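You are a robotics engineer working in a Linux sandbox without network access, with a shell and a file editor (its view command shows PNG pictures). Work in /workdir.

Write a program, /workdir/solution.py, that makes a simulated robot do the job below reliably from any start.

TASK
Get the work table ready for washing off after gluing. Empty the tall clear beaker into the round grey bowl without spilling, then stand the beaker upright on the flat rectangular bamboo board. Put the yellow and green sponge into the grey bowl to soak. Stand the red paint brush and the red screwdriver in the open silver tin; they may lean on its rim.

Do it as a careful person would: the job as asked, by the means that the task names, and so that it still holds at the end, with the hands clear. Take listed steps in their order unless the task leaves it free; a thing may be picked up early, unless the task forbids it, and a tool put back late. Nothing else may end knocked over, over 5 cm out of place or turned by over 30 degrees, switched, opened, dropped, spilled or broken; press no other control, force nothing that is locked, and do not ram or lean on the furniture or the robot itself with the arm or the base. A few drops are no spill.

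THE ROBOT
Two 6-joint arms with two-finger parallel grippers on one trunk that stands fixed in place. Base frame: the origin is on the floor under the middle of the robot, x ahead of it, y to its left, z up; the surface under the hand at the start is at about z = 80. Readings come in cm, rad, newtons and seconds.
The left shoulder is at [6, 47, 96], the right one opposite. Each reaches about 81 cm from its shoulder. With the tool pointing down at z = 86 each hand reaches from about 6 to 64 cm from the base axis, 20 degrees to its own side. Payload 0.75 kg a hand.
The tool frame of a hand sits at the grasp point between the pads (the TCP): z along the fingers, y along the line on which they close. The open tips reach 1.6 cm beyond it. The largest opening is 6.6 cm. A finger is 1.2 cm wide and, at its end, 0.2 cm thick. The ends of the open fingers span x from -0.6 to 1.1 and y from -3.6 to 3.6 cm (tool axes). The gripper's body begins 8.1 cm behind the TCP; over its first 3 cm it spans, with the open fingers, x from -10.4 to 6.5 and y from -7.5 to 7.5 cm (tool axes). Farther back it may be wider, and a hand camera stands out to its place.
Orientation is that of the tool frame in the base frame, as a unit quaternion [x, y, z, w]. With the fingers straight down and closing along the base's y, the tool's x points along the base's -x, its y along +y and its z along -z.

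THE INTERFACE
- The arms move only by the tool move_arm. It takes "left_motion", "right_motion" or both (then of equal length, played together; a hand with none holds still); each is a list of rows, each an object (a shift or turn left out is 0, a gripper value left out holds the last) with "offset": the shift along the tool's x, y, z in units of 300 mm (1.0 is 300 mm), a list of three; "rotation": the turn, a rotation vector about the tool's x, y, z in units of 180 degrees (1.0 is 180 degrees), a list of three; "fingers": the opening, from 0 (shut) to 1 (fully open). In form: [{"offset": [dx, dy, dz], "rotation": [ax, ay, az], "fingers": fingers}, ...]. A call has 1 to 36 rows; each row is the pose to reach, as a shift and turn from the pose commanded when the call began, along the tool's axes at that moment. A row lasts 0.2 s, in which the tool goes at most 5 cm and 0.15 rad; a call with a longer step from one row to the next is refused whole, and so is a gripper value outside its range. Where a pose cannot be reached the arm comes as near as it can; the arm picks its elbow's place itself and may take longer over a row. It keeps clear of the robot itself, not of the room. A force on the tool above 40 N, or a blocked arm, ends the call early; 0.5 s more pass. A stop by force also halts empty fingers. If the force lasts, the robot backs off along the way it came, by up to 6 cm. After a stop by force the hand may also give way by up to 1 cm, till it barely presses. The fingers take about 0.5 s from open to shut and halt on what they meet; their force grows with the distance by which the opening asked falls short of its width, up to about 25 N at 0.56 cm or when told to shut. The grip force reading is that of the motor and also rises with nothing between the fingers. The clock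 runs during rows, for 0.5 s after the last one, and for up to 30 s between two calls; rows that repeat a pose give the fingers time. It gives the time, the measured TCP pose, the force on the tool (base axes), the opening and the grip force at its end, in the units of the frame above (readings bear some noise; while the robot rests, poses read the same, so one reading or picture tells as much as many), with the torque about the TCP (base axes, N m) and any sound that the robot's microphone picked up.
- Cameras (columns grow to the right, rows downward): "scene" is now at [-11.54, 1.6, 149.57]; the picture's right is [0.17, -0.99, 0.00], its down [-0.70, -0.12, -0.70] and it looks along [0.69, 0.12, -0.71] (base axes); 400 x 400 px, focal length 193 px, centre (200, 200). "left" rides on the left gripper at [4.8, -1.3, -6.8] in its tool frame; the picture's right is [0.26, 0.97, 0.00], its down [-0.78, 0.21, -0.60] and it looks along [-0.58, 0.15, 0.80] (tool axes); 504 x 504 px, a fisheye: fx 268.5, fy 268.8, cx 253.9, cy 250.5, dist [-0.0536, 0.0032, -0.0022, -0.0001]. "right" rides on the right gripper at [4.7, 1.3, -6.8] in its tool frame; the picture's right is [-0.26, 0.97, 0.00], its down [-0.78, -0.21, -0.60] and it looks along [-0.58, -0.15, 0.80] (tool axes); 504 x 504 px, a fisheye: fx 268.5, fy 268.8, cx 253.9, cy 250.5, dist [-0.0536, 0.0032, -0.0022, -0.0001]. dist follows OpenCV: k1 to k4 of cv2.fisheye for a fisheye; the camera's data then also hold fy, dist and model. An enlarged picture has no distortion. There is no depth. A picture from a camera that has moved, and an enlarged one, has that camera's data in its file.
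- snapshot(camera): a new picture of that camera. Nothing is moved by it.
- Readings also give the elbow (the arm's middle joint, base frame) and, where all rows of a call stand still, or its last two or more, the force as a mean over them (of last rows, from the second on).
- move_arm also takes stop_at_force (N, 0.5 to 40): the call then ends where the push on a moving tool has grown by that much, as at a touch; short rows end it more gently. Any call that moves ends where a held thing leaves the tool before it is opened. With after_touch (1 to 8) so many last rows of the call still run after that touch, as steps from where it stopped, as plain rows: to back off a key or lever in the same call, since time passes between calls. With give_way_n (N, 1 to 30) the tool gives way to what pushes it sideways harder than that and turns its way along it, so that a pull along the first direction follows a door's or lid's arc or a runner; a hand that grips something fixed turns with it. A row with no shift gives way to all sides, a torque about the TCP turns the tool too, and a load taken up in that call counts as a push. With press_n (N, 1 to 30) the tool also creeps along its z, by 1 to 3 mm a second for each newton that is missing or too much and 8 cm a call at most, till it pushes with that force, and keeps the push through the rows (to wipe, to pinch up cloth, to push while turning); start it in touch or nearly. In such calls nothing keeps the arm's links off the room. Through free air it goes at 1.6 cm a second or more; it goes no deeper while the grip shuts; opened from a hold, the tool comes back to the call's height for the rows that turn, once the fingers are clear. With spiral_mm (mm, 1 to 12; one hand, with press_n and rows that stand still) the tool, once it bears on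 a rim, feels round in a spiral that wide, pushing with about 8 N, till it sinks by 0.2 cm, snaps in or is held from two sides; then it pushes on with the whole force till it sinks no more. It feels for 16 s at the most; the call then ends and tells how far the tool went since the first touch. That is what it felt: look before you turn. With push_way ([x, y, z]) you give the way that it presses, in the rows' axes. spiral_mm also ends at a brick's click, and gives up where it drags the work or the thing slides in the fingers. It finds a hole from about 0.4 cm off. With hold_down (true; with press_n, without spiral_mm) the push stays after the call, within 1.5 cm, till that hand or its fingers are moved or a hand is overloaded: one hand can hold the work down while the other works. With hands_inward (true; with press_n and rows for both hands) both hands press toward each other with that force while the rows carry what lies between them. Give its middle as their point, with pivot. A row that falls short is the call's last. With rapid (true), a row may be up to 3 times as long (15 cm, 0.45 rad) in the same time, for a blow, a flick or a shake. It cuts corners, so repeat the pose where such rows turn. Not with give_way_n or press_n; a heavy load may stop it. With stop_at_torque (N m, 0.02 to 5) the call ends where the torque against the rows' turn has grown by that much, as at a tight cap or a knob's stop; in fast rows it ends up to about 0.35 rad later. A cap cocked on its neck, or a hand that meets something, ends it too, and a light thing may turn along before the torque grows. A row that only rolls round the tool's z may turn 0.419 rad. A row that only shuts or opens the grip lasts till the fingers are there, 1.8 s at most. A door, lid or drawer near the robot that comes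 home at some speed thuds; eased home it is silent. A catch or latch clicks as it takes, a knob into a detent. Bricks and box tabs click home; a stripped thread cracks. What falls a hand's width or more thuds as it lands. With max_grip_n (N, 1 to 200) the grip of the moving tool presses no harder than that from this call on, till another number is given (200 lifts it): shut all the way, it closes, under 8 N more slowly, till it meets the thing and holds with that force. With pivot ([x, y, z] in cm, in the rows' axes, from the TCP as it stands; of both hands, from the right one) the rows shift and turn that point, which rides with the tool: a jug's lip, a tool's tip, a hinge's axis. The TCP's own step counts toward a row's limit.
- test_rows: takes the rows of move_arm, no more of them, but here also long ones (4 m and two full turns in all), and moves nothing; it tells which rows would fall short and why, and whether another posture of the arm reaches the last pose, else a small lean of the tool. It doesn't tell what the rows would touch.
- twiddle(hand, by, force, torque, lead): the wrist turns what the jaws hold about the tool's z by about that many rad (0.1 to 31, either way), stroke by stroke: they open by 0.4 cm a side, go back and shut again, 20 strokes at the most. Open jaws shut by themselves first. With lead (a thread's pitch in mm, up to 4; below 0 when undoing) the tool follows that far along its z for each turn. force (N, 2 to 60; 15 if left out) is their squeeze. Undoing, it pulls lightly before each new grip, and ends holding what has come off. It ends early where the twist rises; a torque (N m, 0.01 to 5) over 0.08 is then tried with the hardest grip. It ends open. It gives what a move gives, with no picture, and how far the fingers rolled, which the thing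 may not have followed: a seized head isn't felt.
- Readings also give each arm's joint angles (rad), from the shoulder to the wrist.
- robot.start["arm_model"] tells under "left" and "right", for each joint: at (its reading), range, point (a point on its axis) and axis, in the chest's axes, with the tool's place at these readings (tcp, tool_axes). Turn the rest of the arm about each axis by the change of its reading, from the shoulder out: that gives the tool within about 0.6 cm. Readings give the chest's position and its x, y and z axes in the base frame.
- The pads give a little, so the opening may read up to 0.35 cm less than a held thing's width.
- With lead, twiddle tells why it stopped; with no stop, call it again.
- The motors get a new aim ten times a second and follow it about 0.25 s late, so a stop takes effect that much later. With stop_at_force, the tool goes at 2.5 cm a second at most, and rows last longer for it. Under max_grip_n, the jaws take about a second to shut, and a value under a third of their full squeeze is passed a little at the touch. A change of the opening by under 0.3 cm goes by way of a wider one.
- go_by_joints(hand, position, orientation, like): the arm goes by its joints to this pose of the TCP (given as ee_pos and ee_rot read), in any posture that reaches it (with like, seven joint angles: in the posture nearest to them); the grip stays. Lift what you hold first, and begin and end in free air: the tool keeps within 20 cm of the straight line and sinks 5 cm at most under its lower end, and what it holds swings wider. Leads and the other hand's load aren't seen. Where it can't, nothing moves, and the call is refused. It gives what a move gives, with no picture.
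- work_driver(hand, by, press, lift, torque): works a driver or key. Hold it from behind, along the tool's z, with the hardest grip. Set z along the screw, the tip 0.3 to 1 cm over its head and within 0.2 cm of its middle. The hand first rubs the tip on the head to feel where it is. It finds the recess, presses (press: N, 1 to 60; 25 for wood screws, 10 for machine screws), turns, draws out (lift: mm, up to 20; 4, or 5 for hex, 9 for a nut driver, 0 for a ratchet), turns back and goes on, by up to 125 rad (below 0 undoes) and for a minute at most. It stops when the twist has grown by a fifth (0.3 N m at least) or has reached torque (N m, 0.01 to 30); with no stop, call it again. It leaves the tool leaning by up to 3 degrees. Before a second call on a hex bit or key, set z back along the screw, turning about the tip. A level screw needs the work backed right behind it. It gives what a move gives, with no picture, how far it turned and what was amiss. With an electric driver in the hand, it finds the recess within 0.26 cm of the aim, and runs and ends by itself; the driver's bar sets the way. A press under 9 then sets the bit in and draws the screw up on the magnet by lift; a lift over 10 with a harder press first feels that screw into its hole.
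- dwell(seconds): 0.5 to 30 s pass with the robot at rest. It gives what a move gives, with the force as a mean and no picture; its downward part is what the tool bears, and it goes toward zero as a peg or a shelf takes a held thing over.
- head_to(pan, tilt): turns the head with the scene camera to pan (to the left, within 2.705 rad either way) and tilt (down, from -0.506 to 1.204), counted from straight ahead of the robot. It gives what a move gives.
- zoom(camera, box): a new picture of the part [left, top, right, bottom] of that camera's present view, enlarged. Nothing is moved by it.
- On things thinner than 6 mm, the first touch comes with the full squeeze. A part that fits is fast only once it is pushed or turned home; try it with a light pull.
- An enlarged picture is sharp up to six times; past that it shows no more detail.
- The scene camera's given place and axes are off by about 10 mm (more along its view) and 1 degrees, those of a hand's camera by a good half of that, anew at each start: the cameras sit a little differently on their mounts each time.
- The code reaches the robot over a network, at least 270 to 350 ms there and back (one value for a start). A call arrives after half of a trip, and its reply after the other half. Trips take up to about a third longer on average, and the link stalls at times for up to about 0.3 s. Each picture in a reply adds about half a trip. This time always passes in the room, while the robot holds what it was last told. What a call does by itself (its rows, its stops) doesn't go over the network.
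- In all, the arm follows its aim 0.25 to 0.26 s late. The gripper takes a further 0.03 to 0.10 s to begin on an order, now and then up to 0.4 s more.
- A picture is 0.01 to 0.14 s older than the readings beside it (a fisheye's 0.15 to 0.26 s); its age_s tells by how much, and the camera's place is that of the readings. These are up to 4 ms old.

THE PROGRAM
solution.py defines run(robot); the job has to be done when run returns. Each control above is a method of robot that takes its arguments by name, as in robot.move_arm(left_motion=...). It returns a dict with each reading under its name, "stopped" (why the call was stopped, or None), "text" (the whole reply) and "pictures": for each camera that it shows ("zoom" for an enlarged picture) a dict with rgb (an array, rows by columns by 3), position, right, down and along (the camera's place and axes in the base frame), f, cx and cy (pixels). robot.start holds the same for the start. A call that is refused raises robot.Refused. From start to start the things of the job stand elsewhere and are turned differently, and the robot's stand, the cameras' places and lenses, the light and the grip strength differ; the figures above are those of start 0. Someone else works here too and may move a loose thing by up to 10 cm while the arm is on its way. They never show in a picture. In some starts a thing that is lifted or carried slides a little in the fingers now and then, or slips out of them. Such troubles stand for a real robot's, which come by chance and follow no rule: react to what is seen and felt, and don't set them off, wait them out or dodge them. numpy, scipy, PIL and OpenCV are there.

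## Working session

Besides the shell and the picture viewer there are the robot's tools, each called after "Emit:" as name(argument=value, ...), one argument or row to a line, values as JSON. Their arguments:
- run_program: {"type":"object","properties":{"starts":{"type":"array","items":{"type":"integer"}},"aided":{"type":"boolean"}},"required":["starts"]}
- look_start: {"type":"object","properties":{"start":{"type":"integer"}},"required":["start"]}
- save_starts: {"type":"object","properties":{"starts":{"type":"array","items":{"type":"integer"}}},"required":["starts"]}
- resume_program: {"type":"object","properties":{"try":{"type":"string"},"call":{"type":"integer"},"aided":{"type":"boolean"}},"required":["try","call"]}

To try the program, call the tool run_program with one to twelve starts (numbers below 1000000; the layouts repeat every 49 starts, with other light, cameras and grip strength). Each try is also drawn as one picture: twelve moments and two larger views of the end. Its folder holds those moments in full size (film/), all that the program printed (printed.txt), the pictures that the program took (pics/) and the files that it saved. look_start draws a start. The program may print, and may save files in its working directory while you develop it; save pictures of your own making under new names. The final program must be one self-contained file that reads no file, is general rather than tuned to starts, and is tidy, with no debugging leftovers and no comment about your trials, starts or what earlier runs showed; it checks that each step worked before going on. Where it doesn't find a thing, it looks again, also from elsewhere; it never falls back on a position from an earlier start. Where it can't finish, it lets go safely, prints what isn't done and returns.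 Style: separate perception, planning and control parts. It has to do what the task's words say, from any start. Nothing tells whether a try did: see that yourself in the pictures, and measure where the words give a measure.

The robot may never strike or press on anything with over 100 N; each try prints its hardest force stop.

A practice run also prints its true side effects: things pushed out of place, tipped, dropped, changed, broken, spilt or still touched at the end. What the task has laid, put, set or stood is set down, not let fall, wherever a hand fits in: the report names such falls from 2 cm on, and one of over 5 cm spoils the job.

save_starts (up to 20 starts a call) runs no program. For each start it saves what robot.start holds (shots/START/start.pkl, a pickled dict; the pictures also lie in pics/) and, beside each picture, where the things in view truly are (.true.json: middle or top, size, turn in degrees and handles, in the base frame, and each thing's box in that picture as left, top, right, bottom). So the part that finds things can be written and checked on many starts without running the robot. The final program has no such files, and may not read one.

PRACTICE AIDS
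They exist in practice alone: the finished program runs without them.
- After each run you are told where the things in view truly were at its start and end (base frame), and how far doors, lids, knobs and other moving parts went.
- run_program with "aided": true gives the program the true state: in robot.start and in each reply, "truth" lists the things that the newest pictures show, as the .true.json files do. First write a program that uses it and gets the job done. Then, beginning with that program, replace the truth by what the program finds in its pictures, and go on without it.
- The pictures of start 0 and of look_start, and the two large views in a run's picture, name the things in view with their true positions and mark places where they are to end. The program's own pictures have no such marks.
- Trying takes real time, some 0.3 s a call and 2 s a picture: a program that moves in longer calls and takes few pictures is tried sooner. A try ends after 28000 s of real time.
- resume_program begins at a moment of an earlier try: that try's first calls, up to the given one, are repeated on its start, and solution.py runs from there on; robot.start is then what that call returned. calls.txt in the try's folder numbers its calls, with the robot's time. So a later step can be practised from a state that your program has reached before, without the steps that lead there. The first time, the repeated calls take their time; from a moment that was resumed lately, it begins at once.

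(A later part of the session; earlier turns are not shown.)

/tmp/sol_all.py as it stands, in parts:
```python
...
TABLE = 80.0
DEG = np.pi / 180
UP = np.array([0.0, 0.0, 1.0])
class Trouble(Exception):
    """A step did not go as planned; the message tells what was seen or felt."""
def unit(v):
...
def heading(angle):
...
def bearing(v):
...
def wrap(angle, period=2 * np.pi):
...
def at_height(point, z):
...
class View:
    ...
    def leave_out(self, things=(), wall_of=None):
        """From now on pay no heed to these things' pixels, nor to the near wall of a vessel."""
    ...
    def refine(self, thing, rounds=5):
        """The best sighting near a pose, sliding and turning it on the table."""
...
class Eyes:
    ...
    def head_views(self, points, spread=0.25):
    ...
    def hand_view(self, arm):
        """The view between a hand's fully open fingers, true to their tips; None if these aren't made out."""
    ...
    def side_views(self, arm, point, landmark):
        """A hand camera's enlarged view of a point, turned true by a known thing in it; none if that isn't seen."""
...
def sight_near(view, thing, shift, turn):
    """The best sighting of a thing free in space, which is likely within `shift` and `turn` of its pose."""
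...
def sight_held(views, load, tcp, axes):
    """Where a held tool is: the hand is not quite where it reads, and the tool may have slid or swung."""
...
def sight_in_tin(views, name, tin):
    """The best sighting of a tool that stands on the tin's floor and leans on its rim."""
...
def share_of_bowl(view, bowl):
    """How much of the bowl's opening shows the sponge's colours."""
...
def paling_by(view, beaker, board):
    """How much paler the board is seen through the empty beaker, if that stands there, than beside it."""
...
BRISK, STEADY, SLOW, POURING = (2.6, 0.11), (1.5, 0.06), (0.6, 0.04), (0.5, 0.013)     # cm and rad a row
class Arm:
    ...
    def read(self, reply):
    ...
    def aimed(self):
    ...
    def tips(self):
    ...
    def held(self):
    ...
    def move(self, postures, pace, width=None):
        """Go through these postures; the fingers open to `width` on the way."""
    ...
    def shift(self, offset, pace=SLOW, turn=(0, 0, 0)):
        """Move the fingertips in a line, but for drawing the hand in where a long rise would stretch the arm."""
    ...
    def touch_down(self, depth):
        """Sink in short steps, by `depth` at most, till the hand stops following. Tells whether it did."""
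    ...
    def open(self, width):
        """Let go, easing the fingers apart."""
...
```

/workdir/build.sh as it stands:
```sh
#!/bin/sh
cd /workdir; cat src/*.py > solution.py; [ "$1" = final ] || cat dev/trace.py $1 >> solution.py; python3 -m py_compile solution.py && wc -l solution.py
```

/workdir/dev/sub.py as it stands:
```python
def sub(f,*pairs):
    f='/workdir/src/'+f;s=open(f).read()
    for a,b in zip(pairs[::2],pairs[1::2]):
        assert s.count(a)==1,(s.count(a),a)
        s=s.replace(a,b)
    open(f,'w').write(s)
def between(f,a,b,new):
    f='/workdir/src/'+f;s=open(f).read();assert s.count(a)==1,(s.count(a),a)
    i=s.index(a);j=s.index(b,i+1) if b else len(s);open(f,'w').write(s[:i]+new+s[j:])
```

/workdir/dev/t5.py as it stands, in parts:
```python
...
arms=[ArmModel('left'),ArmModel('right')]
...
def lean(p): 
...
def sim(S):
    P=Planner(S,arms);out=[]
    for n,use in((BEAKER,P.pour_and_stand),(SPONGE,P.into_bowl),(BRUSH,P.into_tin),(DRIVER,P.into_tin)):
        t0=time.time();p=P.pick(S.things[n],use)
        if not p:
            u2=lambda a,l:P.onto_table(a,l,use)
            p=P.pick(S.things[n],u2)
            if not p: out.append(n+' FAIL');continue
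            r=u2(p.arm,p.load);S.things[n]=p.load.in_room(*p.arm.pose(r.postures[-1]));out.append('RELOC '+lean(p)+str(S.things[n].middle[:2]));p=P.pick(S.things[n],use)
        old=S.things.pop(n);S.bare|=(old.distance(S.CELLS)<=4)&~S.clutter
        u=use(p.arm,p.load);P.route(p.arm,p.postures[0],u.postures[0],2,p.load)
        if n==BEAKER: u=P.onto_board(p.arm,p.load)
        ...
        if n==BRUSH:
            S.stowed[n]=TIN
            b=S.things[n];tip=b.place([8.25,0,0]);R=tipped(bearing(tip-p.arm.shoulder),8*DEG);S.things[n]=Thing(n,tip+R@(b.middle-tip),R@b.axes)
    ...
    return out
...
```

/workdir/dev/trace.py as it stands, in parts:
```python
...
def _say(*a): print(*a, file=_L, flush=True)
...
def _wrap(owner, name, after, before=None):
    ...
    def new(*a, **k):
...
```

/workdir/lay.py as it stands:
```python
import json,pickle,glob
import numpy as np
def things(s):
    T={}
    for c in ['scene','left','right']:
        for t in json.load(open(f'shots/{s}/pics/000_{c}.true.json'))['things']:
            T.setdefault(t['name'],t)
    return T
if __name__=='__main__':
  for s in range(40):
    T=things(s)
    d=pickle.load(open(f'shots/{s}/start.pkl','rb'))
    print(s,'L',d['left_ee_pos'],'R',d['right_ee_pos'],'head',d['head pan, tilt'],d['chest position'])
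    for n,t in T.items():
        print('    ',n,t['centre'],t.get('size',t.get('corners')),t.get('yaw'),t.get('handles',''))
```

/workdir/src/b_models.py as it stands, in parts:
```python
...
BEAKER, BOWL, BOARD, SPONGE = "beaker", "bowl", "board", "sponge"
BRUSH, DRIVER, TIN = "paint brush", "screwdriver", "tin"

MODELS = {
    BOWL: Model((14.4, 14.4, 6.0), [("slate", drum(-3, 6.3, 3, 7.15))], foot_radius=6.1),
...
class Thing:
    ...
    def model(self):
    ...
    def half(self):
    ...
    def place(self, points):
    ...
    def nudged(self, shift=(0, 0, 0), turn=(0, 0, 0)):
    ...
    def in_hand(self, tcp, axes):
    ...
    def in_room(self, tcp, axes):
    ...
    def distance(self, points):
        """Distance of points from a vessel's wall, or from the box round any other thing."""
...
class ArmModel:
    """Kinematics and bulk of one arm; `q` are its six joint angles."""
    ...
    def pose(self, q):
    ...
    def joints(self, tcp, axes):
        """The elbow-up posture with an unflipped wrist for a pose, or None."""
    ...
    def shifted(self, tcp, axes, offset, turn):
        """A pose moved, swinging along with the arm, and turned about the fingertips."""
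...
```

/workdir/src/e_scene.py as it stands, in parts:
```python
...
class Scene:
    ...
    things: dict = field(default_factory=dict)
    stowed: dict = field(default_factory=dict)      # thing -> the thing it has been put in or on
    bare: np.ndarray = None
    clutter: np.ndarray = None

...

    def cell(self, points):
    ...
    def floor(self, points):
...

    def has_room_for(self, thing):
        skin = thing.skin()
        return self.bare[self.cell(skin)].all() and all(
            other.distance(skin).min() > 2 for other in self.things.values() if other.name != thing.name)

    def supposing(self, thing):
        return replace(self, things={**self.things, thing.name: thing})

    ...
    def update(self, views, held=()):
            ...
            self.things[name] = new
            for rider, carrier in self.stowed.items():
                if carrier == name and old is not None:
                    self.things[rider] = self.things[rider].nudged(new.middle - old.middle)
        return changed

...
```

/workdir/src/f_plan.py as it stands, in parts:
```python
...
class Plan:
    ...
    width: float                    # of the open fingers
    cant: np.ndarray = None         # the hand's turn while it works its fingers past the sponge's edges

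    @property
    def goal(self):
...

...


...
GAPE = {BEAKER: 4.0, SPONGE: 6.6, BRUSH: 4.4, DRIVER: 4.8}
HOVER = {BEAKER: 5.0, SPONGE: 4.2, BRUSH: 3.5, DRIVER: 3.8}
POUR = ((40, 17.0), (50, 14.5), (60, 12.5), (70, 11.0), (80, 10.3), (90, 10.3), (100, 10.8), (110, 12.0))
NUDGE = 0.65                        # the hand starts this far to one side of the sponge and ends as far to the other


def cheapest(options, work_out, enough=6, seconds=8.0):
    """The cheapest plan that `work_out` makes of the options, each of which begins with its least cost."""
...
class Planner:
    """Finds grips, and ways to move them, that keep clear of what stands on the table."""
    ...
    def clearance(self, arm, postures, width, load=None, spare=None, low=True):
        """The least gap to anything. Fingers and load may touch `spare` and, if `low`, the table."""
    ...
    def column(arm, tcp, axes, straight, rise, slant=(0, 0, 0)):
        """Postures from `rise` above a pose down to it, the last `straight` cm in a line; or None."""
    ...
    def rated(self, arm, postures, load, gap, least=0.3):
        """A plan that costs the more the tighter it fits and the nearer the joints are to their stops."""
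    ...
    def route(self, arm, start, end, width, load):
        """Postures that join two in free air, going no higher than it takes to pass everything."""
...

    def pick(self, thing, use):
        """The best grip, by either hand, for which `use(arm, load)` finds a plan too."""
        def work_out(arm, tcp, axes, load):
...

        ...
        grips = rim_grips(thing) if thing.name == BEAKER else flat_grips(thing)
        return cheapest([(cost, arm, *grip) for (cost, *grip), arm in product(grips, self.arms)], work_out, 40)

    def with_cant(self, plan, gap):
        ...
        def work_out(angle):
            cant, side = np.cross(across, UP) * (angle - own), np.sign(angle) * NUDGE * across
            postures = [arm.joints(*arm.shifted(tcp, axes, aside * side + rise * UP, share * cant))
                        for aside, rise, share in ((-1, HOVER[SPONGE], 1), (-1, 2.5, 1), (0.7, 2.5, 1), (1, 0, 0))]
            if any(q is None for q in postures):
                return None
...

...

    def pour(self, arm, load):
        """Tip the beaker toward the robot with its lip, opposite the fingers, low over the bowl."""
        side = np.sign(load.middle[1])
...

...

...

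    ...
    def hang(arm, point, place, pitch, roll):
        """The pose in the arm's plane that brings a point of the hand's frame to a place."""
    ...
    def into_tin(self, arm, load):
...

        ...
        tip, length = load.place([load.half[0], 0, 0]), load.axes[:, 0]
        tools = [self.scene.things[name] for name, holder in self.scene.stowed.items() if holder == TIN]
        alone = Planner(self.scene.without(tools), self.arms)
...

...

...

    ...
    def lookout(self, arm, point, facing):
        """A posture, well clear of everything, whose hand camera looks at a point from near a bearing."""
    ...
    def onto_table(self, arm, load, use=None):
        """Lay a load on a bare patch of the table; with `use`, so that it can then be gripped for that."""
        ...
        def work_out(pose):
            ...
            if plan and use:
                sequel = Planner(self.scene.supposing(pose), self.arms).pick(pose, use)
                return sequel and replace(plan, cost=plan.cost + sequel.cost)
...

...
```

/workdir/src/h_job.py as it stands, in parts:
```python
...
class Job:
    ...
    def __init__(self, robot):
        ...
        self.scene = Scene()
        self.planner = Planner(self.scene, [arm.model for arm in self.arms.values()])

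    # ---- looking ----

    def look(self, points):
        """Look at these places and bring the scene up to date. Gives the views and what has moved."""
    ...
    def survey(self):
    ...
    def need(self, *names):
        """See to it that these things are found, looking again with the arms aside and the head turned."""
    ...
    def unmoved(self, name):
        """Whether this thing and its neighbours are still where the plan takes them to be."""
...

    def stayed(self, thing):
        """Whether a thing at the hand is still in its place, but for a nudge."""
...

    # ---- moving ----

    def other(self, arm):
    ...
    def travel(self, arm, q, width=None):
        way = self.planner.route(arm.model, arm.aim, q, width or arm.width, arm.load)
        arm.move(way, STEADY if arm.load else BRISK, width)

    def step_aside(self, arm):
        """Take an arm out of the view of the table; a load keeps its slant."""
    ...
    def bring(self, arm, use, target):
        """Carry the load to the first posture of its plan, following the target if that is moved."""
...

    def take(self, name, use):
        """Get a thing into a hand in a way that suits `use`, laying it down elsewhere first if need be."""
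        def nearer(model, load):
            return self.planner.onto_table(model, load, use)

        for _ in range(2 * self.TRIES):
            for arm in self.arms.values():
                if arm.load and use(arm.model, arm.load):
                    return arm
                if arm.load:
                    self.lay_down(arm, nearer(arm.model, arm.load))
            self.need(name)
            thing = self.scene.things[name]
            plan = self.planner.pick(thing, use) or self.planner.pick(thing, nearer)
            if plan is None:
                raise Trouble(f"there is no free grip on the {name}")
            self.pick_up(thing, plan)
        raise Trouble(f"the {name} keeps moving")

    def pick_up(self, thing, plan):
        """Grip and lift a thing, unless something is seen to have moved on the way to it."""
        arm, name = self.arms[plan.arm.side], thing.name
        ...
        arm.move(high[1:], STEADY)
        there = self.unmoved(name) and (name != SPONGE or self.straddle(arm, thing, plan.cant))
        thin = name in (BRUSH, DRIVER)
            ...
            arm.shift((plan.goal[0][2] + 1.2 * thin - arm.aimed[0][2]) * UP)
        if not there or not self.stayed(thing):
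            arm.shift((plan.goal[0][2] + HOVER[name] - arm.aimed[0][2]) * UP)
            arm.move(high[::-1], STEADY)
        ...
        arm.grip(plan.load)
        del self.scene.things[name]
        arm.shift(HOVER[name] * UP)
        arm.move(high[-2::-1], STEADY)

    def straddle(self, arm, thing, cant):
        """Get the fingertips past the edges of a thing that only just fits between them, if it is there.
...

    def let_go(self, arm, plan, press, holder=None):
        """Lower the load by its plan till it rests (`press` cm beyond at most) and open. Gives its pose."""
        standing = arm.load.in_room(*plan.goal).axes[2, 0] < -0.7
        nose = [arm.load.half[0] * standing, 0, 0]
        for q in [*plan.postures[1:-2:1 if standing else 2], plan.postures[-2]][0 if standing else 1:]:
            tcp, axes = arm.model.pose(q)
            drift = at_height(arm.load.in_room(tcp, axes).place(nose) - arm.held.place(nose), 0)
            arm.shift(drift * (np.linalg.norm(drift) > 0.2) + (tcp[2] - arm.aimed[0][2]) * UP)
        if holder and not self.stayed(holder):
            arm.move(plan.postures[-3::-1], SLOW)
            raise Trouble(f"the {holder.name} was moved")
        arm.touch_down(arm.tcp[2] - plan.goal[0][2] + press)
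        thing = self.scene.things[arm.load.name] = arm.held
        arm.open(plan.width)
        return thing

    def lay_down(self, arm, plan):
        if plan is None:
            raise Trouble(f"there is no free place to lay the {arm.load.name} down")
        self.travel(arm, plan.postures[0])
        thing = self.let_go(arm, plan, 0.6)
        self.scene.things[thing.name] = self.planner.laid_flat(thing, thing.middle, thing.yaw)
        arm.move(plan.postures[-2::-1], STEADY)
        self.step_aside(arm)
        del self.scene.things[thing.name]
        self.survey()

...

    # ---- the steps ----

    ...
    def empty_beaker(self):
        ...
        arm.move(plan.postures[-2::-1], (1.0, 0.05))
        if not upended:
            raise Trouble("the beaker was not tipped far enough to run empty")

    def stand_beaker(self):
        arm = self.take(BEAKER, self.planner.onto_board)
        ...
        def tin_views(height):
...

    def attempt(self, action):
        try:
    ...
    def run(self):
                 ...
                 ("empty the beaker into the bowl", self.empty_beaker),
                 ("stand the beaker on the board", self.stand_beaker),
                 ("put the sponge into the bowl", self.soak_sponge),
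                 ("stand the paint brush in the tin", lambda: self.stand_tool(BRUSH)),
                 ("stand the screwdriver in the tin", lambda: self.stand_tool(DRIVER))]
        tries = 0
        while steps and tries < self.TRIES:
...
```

View /workdir/pics/a.png

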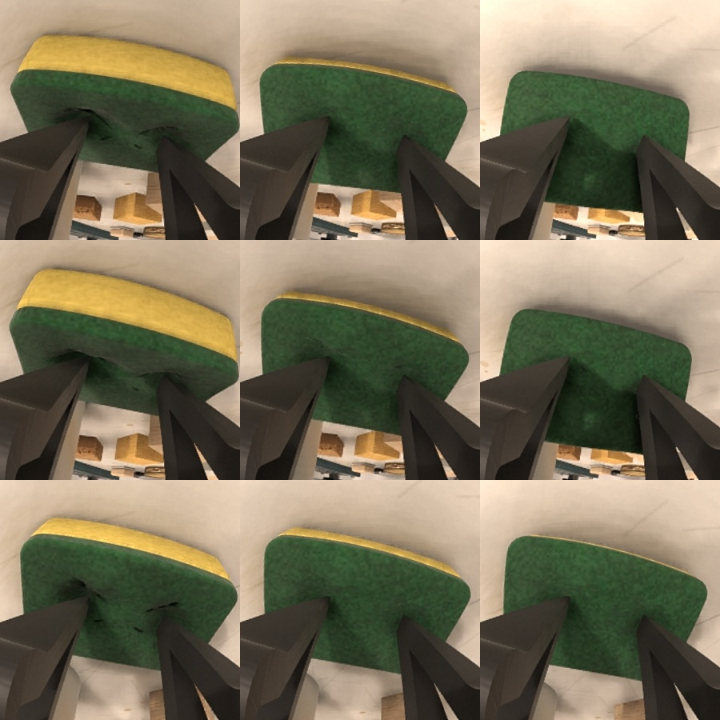

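```bash
cd /workdir/dev && python3 - <<'EOF'
from sub import *
sub('b_models.py','''BRUSH, DRIVER, TIN = "paint brush", "screwdriver", "tin"
''','''BRUSH, DRIVER, TIN = "paint brush", "screwdriver", "tin"
HOLDER = {BEAKER: BOARD, SPONGE: BOWL, BRUSH: TIN, DRIVER: TIN}
''')
sub('e_scene.py','''    stowed: dict = field(default_factory=dict)      # thing -> the thing it has been put in or on
''','''    stowed: set = field(default_factory=set)        # what has been put in or on its holder
''','''            for rider, carrier in self.stowed.items():
                if carrier == name and old is not None:
                    self.things[rider] = self.things[rider].nudged(new.middle - old.middle)
''','''            for rider in self.contents(name) if old else ():
                self.things[rider.name] = rider.nudged(new.middle - old.middle)
''','''    def supposing(self, thing):
''','''    def contents(self, holder):
        return [self.things[name] for name in sorted(self.stowed) if HOLDER[name] == holder]

    def stow(self, thing):
        self.things[thing.name] = thing
        self.stowed.add(thing.name)

    def over_holder(self, thing):
        holder = self.things.get(HOLDER[thing.name])
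        return holder is not None and np.linalg.norm((thing.middle - holder.middle)[:2]) < holder.half[1] + 1

    def supposing(self, thing):
''')
sub('f_plan.py','''[self.scene.things[name] for name, holder in self.scene.stowed.items() if holder == TIN]''','self.scene.contents(TIN)',
'''NUDGE = 0.65                        # the hand starts this far to one side of the sponge and ends as far to the other
''','''NUDGE = (-0.65, 0.4, 1.3)           # the hand's way across the sponge: coming down, touching it, level again
''','''np.sign(angle) * NUDGE * across''','np.sign(angle) * across',
'''            postures = [arm.joints(*arm.shifted(tcp, axes, aside * side + rise * UP, share * cant))
                        for aside, rise, share in ((-1, HOVER[SPONGE], 1), (-1, 2.5, 1), (0.7, 2.5, 1), (1, 0, 0))]
''','''            postures = [arm.joints(*arm.shifted(tcp, axes, NUDGE[stage] * side + rise * UP, share * cant))
                        for stage, rise, share in ((0, HOVER[SPONGE], 1), (0, 2.5, 1), (1, 2.5, 1), (2, 0, 0))]
''','''    def pour(self, arm, load):
''','''    def haul(self, thing, use):
        """Press two fingertips on a thing near its far edge, and slide it to where it can be gripped for `use`."""
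        def stroke(arm, way, length, pitch):
            spot = thing.middle - way / max(*np.abs(way @ thing.axes) / (thing.half - 1.0), 0.35)
            tcp, axes = self.hang(arm, ArmModel.TIP * UP, at_height(spot, thing.top - 0.6), pitch, 0)
            down = self.column(arm, tcp, axes, 3.0, 9.0)
            end = arm.joints(*arm.shifted(tcp, axes, length * way, (0, 0, 0)))
            if down is None or end is None:
                return None
            return self.rated(arm, down + [end], thing, self.clearance(arm, down + [end], 2.0, spare=thing.name))

        def work_out(arm, way, length):
            there = thing.nudged(length * way)
            if self.scene.floor(there.skin()).max() > TABLE or not self.scene.clear_of_others(there):
                return None
            plan = cheapest([(pitch / 30, arm, way, length, pitch * DEG) for pitch in range(10, 61, 10)], stroke)
            sequel = plan and Planner(self.scene.supposing(there), self.arms).pick(there, use)
            return sequel and replace(plan, cost=plan.cost + sequel.cost, width=2.0)

        return cheapest([(1 + length / 5 + abs(turn) / 40, arm,
                          heading(bearing(arm.shoulder - thing.middle) + turn * DEG), length)
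                         for arm, turn, length in product(self.arms, (0, 25, -25, 50, -50), (5, 8))], work_out, 3)

    def pour(self, arm, load):
''')
sub('e_scene.py','''    def has_room_for(self, thing):
        skin = thing.skin()
        return self.bare[self.cell(skin)].all() and all(
            other.distance(skin).min() > 2 for other in self.things.values() if other.name != thing.name)
''','''    def clear_of_others(self, thing):
        return all(other.distance(thing.skin()).min() > 2 for other in self.things.values() if other.name != thing.name)

    def has_room_for(self, thing):
        return self.bare[self.cell(thing.skin())].all() and self.clear_of_others(thing)
''')
sub('h_job.py','''        self.planner = Planner(self.scene, [arm.model for arm in self.arms.values()])
''','''        self.planner = Planner(self.scene, [arm.model for arm in self.arms.values()])
        self.watcher = None                     # the free arm, while its camera is aimed at the tin
''','''    # ---- moving ----
''','''    def tin_views(self, name, height):
        """Views of a tool at the tin, from the head and from the watching hand."""
        tin = self.scene.things[TIN]
        views = self.eyes.head_views([tin.middle + height * UP], 0.18)
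        if self.watcher:
            views += self.eyes.side_views(self.watcher, tin.middle + 8 * UP, tin)
        for view in views:
            view.leave_out([tool for tool in self.scene.contents(TIN) if tool.name != name], wall_of=tin)
        return views

    def in_place(self, name):
        """Whether a new picture shows a thing in or on its holder."""
        self.need(HOLDER[name])
        views, _ = self.look([self.scene.things[HOLDER[name]].middle])
        holder = self.scene.things.get(HOLDER[name])
        if holder is None:
            return False
        if name == BEAKER:
            return paling_by(views[0], self.scene.things[BEAKER], holder) > 0.12
        if name == SPONGE:
            return share_of_bowl(views[0], holder) > 0.12
        seen = sight_in_tin(self.tin_views(name, 6), name, holder)
        self.scene.things[name] = seen.thing
        return seen.match > 0.45 and seen.seen > 0.15

    def confirm(self, name):
        """Check that a thing is where it was put, with the arms aside if it is not seen at once."""
        if self.in_place(name):
            return
        for arm in sorted(self.arms.values(), key=lambda arm: arm is self.watcher):
            self.step_aside(arm)
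            if self.in_place(name):
                return
        self.scene.stowed.remove(name)
        del self.scene.things[name]
        raise Trouble(f"the {name} is not seen at the {HOLDER[name]}")

    # ---- moving ----
''','''        way = self.planner.route(arm.model, arm.aim, q, width or arm.width, arm.load)
''','''        way = self.planner.route(arm.model, arm.aim, q, width or arm.width, arm.load)
        if arm is self.watcher:
            self.watcher = None
''','''            plan = self.planner.pick(thing, use) or self.planner.pick(thing, nearer)
            if plan is None:
''','''            plan = self.planner.pick(thing, use)
            haul = name == SPONGE and (plan is None or plan.cost > 4) and self.planner.haul(thing, use)
            if haul and (plan is None or haul.cost < plan.cost):
                self.haul(thing, haul)
                continue
            plan = plan or self.planner.pick(thing, nearer)
            if plan is None:
''','''    def pick_up(self, thing, plan):
''','''    def haul(self, thing, plan):
        """Slide a thing nearer under the fingertips, and see where it has got to."""
        arm = self.arms[plan.arm.side]
        self.step_aside(self.other(arm))
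        self.travel(arm, plan.postures[0], plan.width)
        if self.unmoved(thing.name):
            arm.move(plan.postures[1:], SLOW)
            arm.shift(9 * UP, STEADY)
            self.step_aside(arm)
            del self.scene.things[thing.name]
            self.survey()

    def pick_up(self, thing, plan):
''','''self.straddle(arm, thing, plan.cant))''','self.straddle(arm, thing, plan))',
'''        if not there or not self.stayed(thing):
''','''        if not there or not (name == SPONGE or self.stayed(thing)):
''','''        del self.scene.things[name]
        arm.shift(HOVER''','''        self.scene.things.pop(name, None)
        arm.shift(HOVER''')
between('h_job.py','    def straddle(','    def let_go(','''    def straddle(self, arm, thing, plan):
        """Get the fingertips past the edges of a thing that only just fits between them, if it is there.

        The hand comes down canted and to one side, and the lower finger nudges the thing on while the other sinks.
        """
        across = unit(np.cross(UP, plan.cant))
        along = np.cross(UP, across)
        planned = (thing.middle - plan.goal[0] - ArmModel.TIP * plan.goal[1][:, 2]) @ along
        arm.shift(NUDGE[0] * across, turn=plan.cant)
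        for _ in range(3):
            view = self.eyes.hand_view(arm)
            if view is None:
                break
            seen = sight_near(view, view.refine(thing, 2).thing, [0.8, 0.8, 0.4], np.array([3, 3, 5]) * DEG)
            way = seen.thing.place(thing.axes.T @ UP * (thing.top - thing.middle[2])) - arm.tips
            aside, ahead = way @ across + NUDGE[0], way @ along - planned
            askew = wrap(seen.thing.yaw + np.pi / 2 - bearing(arm.axes[:, 1]), np.pi)
            if seen.match < 0.35 or abs(aside) > 2 or abs(ahead) > 3 or abs(askew) > 20 * DEG:
                return False
            if abs(aside) < 0.25 and abs(ahead) < 0.8 and abs(askew) < 4 * DEG:
                break
            arm.shift(0.8 * (aside * across + ahead * along) - 0.05 * UP, turn=askew * UP)
        arm.shift((thing.top + 0.2 + 0.6 * abs(arm.axes[2, 0]) - arm.tips[2]) * UP)
        arm.shift((NUDGE[1] - NUDGE[0]) * across - 0.1 * UP, (0.25, 0.04))
        arm.shift((NUDGE[2] - NUDGE[1]) * across - 1.0 * UP, (0.25, 0.04), -plan.cant)
        return True

''')
between('h_job.py','    def let_go(','    # ---- the steps','''    def let_go(self, arm, plan, press, holder=None):
        """Lower the load by its plan till it rests (`press` cm beyond at most) and open."""
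        standing = arm.load.in_room(*plan.goal).axes[2, 0] < -0.7
        nose = [arm.load.half[0] * standing, 0, 0]
        for q in [*plan.postures[1:-2:1 if standing else 2], plan.postures[-2]][0 if standing else 1:]:
            tcp, axes = arm.model.pose(q)
            drift = at_height(arm.load.in_room(tcp, axes).place(nose) - arm.held.place(nose), 0)
            arm.shift(drift * (np.linalg.norm(drift) > 0.2) + (tcp[2] - arm.aimed[0][2]) * UP)
        if holder and not self.stayed(holder):
            arm.move(plan.postures[-3::-1], SLOW)
            raise Trouble(f"the {holder.name} was moved")
        arm.touch_down(arm.tcp[2] - plan.goal[0][2] + press)
        if holder:
            self.scene.stow(arm.held)
        arm.open(plan.width)

    def lay_down(self, arm, plan):
        if plan is None:
            raise Trouble(f"there is no free place to lay the {arm.load.name} down")
        self.travel(arm, plan.postures[0])
        self.let_go(arm, plan, 1.2)
        arm.move(plan.postures[-2::-1], STEADY)
        self.step_aside(arm)
        self.survey()

''')
between('h_job.py','    def stand_beaker(','    def attempt(','''    def stand_beaker(self, name):
        arm = self.take(name, self.planner.onto_board)
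        plan = self.bring(arm, self.planner.onto_board, BOARD)
        self.let_go(arm, plan, 1.2, self.scene.things[BOARD])
        arm.move(plan.postures[-2::-1], (1.0, 0.05))

    def soak_sponge(self, name):
        arm = self.take(name, self.planner.into_bowl)
        plan = self.bring(arm, self.planner.into_bowl, BOWL)
        self.let_go(arm, plan, 0.0, self.scene.things[BOWL])
        arm.move(plan.postures[-2::-1], STEADY)

    def stand_tool(self, name):
        arm = self.take(name, self.planner.into_tin)
        free = self.other(arm)
        self.bring(arm, self.planner.into_tin, TIN)
        post = self.planner.lookout(free.model, self.scene.things[TIN].middle + 8 * UP, bearing(arm.axes[:, 2]))
        if post:
            self.travel(free, post.postures[0], ArmModel.OPEN)
            self.watcher = free
        seen = sight_held(self.tin_views(name, 12), arm.load, arm.tcp, arm.axes)
        if seen.match > 0.5 and seen.seen > 0.3:
            arm.load = seen.thing.in_hand(arm.tcp, arm.axes)
        plan = self.bring(arm, self.planner.into_tin, TIN)
        self.let_go(arm, plan, 0.3, self.scene.things[TIN])
        arm.shift(-5 * unit(arm.axes[:, 2] - 0.3 * UP))
        arm.shift(10 * UP, STEADY)

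    def put_away(self, name, handle):
        if name not in self.scene.stowed:
            self.need(HOLDER[name])
            handle(name)
        self.confirm(name)

    def look_over(self):
        for arm in self.arms.values():
            if arm is not self.watcher:
                self.step_aside(arm)
        for name in (BRUSH, SPONGE, BEAKER):
            if name not in self.scene.stowed:
                raise Trouble(f"the {name} has not stayed at the {HOLDER[name]}")
            self.confirm(name)

    # ---- when a step fails ----

    def recover(self):
        """Get the hands up and free, and find out anew what lies where."""
        for arm in self.arms.values():
            if arm.empty and np.abs(arm.aim - arm.rest).max() > 0.01:
                if arm.load and self.scene.over_holder(arm.held) and self.poured:
                    self.scene.stow(arm.held)
                arm.open(GAPE[arm.load.name] if arm.load else min(arm.width + 2 * (arm.squeeze > 1), ArmModel.OPEN))
                arm.shift(np.clip(TABLE + 20 - arm.tcp[2], 0, 11) * UP, STEADY)
                self.step_aside(arm)
        if self.eyes.fix is not None:
            self.survey()

''')
sub('h_job.py','''                 ("stand the beaker on the board", self.stand_beaker),
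                 ("put the sponge into the bowl", self.soak_sponge),
                 ("stand the paint brush in the tin", lambda: self.stand_tool(BRUSH)),
                 ("stand the screwdriver in the tin", lambda: self.stand_tool(DRIVER))]
''','''                 ("stand the beaker on the board", lambda: self.put_away(BEAKER, self.stand_beaker)),
                 ("put the sponge into the bowl", lambda: self.put_away(SPONGE, self.soak_sponge)),
                 ("stand the paint brush in the tin", lambda: self.put_away(BRUSH, self.stand_tool)),
                 ("stand the screwdriver in the tin", lambda: self.put_away(DRIVER, self.stand_tool)),
                 ("see that everything has stayed in place", self.look_over)]
''','''        if not upended:
            raise Trouble("the beaker was not tipped far enough to run empty")
''','''        if not upended:
            raise Trouble("the beaker was not tipped far enough to run empty")
        self.poured = True
''','''        self.watcher = None                     # the free arm, while its camera is aimed at the tin
''','''        self.watcher = None                     # the free arm, while its camera is aimed at the tin
        self.poured = False
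''')
EOF
cd .. && cat > dev/only_sponge.py <<'EOF'

_pa = Job.put_away
Job.put_away = lambda s, n, h: n in (BEAKER, SPONGE) and _pa(s, n, h)
Job.look_over = lambda s: None
EOF
cat > dev/only_tools.py <<'EOF'

_pa = Job.put_away
Job.put_away = lambda s, n, h: n in (BRUSH, DRIVER) and _pa(s, n, h)
Job.look_over = Job.empty_beaker = lambda s: None
EOF
cat > dev/seq.py <<'EOF'

_S=[]
def _snap(r, s, *a, **k):
    if _sys._getframe(2).f_code.co_name in ("straddle", "pick_up") and _W[0] == SPONGE:
        _S.append(s.robot.snapshot(camera=s.side)["pictures"][s.side]["rgb"][40:340, 110:410, ::-1]); cv2.imwrite("seq.jpg", np.hstack(_S[-5:]))
_wrap(Arm, "shift", _snap)
EOF
cat > dev/dry_sponge.py <<'EOF'

_pa = Job.put_away
Job.put_away = lambda s, n, h: n == SPONGE and _pa(s, n, h)
Job.look_over = Job.empty_beaker = lambda s: None
EOF
cat >> dev/trace.py <<'EOF'
_wrap(Job, "haul", None, lambda s, t, p: _W.__setitem__(0, t.name) or _say("HAUL", p.arm.side, 'cost %.1f' % p.cost, t.middle, p.goal[0] - p.arm.pose(p.postures[-2])[0]))
EOF
python3 - <<'EOF'
s=open('dev/t5.py').read()
s=s.replace("S.stowed[n]=TIN","S.stowed.add(n)").replace("""        if not p:
            u2""","""        if n==SPONGE and (not p or p.cost>4):
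            h=P.haul(S.things[n],use)
            if h and (not p or h.cost<p.cost):
                d=at_height(h.goal[0]-h.arm.pose(h.postures[-2])[0],0);S.things[n]=S.things[n].nudged(d);out.append('HAUL(was %s) '%(p and round(p.cost,1))+lean(h)+str(d[:2]));p=P.pick(S.things[n],use)
        if not p:
            u2""")
open('dev/t5.py','w').write(s)
EOF
timeout 550 python3 dev/t5.py 14 31 34 2 4 11 13 38 39 44 46 20 26 28
```

```text
14  | HAUL(was 10.8) l(-30,0)6.0 s54.1[-5.9  5.4] | l(-6,0)2.4 s55.0>1.6 s55.0 7s |  | 
31  | HAUL(was 13.2) l(-30,0)5.7 s54.6[-6.3  4.9] | l(6,0)2.1 s55.0>1.4 s55.8 6s |  | 
34  | HAUL(was None) r(-40,0)18.1 s54.9[-3.8 -3.3] | l(-41,12)14.8 s56.8>3.0 s56.2 17s |  | 
2  | HAUL(was 8.4) l(-30,0)5.9 s55.0[-6.2  5. ] | l(-6,0)2.3 s55.0>1.6 s55.0 10s |  | 
4  | HAUL(was 8.9) l(-40,0)6.8 s55.0[-6.1  5.2] | l(-12,0)2.7 s55.2>1.3 s55.5 10s |  | 
11  | l(-30,0)5.1 s55.4>1.9 s51.5 11s |  | 
13  | l(-30,0)5.0 s55.6>1.7 s55.1 11s | l(0,0)2.0 s55.2>1.8 s55.7 | 
38  | HAUL(was 10.6) l(-50,0)10.0 s54.7[-3.4  3.7] | l(-30,0)6.0 s56.0>1.9 s51.5 16s |  | 
39  | HAUL(was 10.3) l(-40,0)7.4 s55.0[-6.1  5.2] | l(12,0)2.8 s55.5>1.2 s55.1 10s |  | r(-18,-6)4.7 s56.2>0.0 s41.1
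44  | l(-30,0)5.0 s55.0>1.9 s55.0 10s |  | 
46  | HAUL(was 9.5) l(-40,0)8.0 s56.3[-5.8  5.5] | l(18,0)3.3 s55.0>1.4 s55.1 12s | r(24,0)5.2 s42.9>0.0 s43.4 | 
20  | HAUL(was 9.1) l(-20,0)5.0 s54.1[-3.5  3.5] | l(-6,0)2.4 s54.8>1.6 s55.0 7s |  | 
26  | HAUL(was 6.8) l(-20,0)3.8 s53.8[-3.9  3.1] |  |  | 
28  | l(-18,0)3.8 s55.9>1.5 s48.8 |  | 
```

```bash
cd /workdir/dev && python3 - <<'EOF'
from sub import *
sub('f_plan.py','''    cant: np.ndarray = None         # the hand's turn while it works its fingers past the sponge's edges
''','''    cant: np.ndarray = None         # the hand's turn while it works its fingers past the sponge's edges
    hauls: bool = False             # the thing is slid along the table instead of being gripped
''','''    def pick(self, thing, use):
''','''    def fetch(self, thing, use):
        """A plan to grip a thing for `use` or, where that is awkward, first to slide or carry it nearer."""
        ways = [(0, self.pick, use), (8, self.pick, lambda arm, load: self.onto_table(arm, load, use))]
        if thing.name == SPONGE:
            ways.append((3.5, self.haul, use))
        return cheapest(ways, lambda way, purpose: way(thing, purpose), seconds=40)

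    def pick(self, thing, use, enough=40):
''','''in product(grips, self.arms)], work_out, 40)''','in product(grips, self.arms)], work_out, enough)',
'''[(pitch / 30, arm''','[(pitch / 100, arm','''.pick(there, use)''','.pick(there, use, 10)','''.pick(pose, use)''','.pick(pose, use, 10)',
'''        return cheapest([(1 + length / 5 + abs(turn) / 40, arm,
                          heading(bearing(arm.shoulder - thing.middle) + turn * DEG), length)
                         for arm, turn, length in product(self.arms, (0, 25, -25, 50, -50), (5, 8))], work_out, 3)
''','''        return cheapest([((length - 5) / 8 + abs(turn) / 30, arm,
                          heading(bearing(arm.shoulder - thing.middle) + turn * DEG), length)
                         for arm, turn, length in product(self.arms, (0, 25, -25, 50, -50), (5, 8, 12))], work_out, 5)
''')
between('h_job.py','    def take(','    def haul(','''    def take(self, name, use):
        """Get a thing into a hand in a way that suits `use`, bringing it elsewhere first if need be."""
        for _ in range(2 * self.TRIES):
            for arm in self.arms.values():
                if arm.load and use(arm.model, arm.load):
                    return arm
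                if arm.load:
                    self.lay_down(arm, self.planner.onto_table(arm.model, arm.load, use))
            self.need(name)
            plan = self.planner.fetch(self.scene.things[name], use)
            if plan is None:
                raise Trouble(f"there is no free grip on the {name}")
            (self.haul if plan.hauls else self.pick_up)(self.scene.things[name], plan)
        raise Trouble(f"the {name} keeps moving")

''')
s=open('t5.py').read()
i=s.index("        t0=time.time()");j=s.index("        old=S.things.pop")
s=s[:i]+'''        t0=time.time();p=P.fetch(S.things[n],use)
        while p and (p.hauls or not use(p.arm,p.load)):
            if p.hauls:
                d=at_height(p.goal[0]-p.arm.pose(p.postures[-2])[0],0);S.things[n]=S.things[n].nudged(d);out.append('HAUL '+lean(p)+str(d[:2]))
            else:
                r=P.onto_table(p.arm,p.load,use);S.things[n]=p.load.in_room(*p.arm.pose(r.postures[-1]));out.append('RELOC '+lean(p)+str(S.things[n].middle[:2]))
            p=P.fetch(S.things[n],use)
        if not p: out.append(n+' FAIL');continue
'''+s[j:]
open('t5.py','w').write(s)
EOF
cd ..; timeout 550 python3 dev/t5.py 14 31 34 2 4 11 13 38 39 44 46 20 26 28; ./build.sh "dev/only_sponge.py dev/seq.py"
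```

```text
1769 solution.pyTraceback (most recent call last):
  File "/workdir/dev/t5.py", line 37, in <module>
    print(s,' | '.join(sim(scene_of(T))),flush=True)
                       ~~~^^^^^^^^^^^^^
  File "/workdir/dev/t5.py", line 21, in sim
    r=P.onto_table(p.arm,p.load,use);S.things[n]=p.load.in_room(*p.arm.pose(r.postures[-1]));out.append('RELOC '+lean(p)+str(S.things[n].middle[:2]))
                                                                            ^^^^^^^^^^
AttributeError: 'NoneType' object has no attribute 'postures'
```

```bash
cd /workdir/dev && python3 - <<'EOF'
from sub import *
sub('f_plan.py','sequel.cost, width=2.0)','sequel.cost, width=2.0, hauls=True)')
EOF
cd ..; timeout 550 python3 dev/t5.py 14 31 34 2 4 11 13 38 39 44 46 20 26 28; ./build.sh "dev/only_sponge.py dev/seq.py"
```

```text
14  | HAUL l(-30,0)6.5 s54.1[-5.9  5.4] | l(-6,0)2.4 s55.0>1.6 s55.0 5s |  | 
31  | HAUL l(-30,0)6.3 s54.6[-6.3  4.9] | l(6,0)2.1 s55.0>1.4 s55.8 4s |  | 
34  | HAUL r(-40,0)18.7 s54.9[-3.8 -3.3] | HAUL l(-60,0)12.1 s55.1[-5.1  6.2] | l(30,0)6.0 s55.2>2.8 s56.1 60s |  | 
2  | HAUL l(-30,0)6.5 s55.0[-6.2  5. ] | l(-6,0)2.3 s55.0>1.6 s55.0 7s |  | 
4  | HAUL l(-40,0)7.2 s55.0[-9.2  7.7] | l(-6,0)2.3 s54.5>1.6 s55.0 7s |  | 
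11  | l(-30,0)5.1 s55.4>1.9 s51.5 6s |  | 
13  | l(-30,0)5.0 s55.6>1.7 s55.1 5s | l(0,0)2.0 s55.2>1.8 s55.7 | 
38  | HAUL l(-50,0)7.1 s54.7[-8.2  8.8] |  |  | 
39  | HAUL l(-50,0)7.6 s52.3[-9.2  7.7] | l(-6,0)2.3 s54.9>1.6 s55.0 7s |  | r(-18,-6)4.7 s56.2>0.0 s41.1
44  | l(-30,0)5.0 s55.0>1.9 s55.0 7s |  | 
46  | HAUL l(-50,0)8.4 s54.1[-8.7  8.3] | l(-6,0)3.0 s55.0>2.3 s55.0 18s | r(24,0)5.2 s42.9>0.0 s43.4 | 
20  | HAUL l(-20,0)6.1 s54.1[-3.5  3.5] | l(-6,0)2.4 s54.8>1.6 s55.0 5s |  | 
26  | HAUL l(-20,0)4.8 s53.8[-3.9  3.1] |  |  | 
28  | l(-18,0)3.8 s55.9>1.5 s48.8 5s |  | 
1769 solution.py
```

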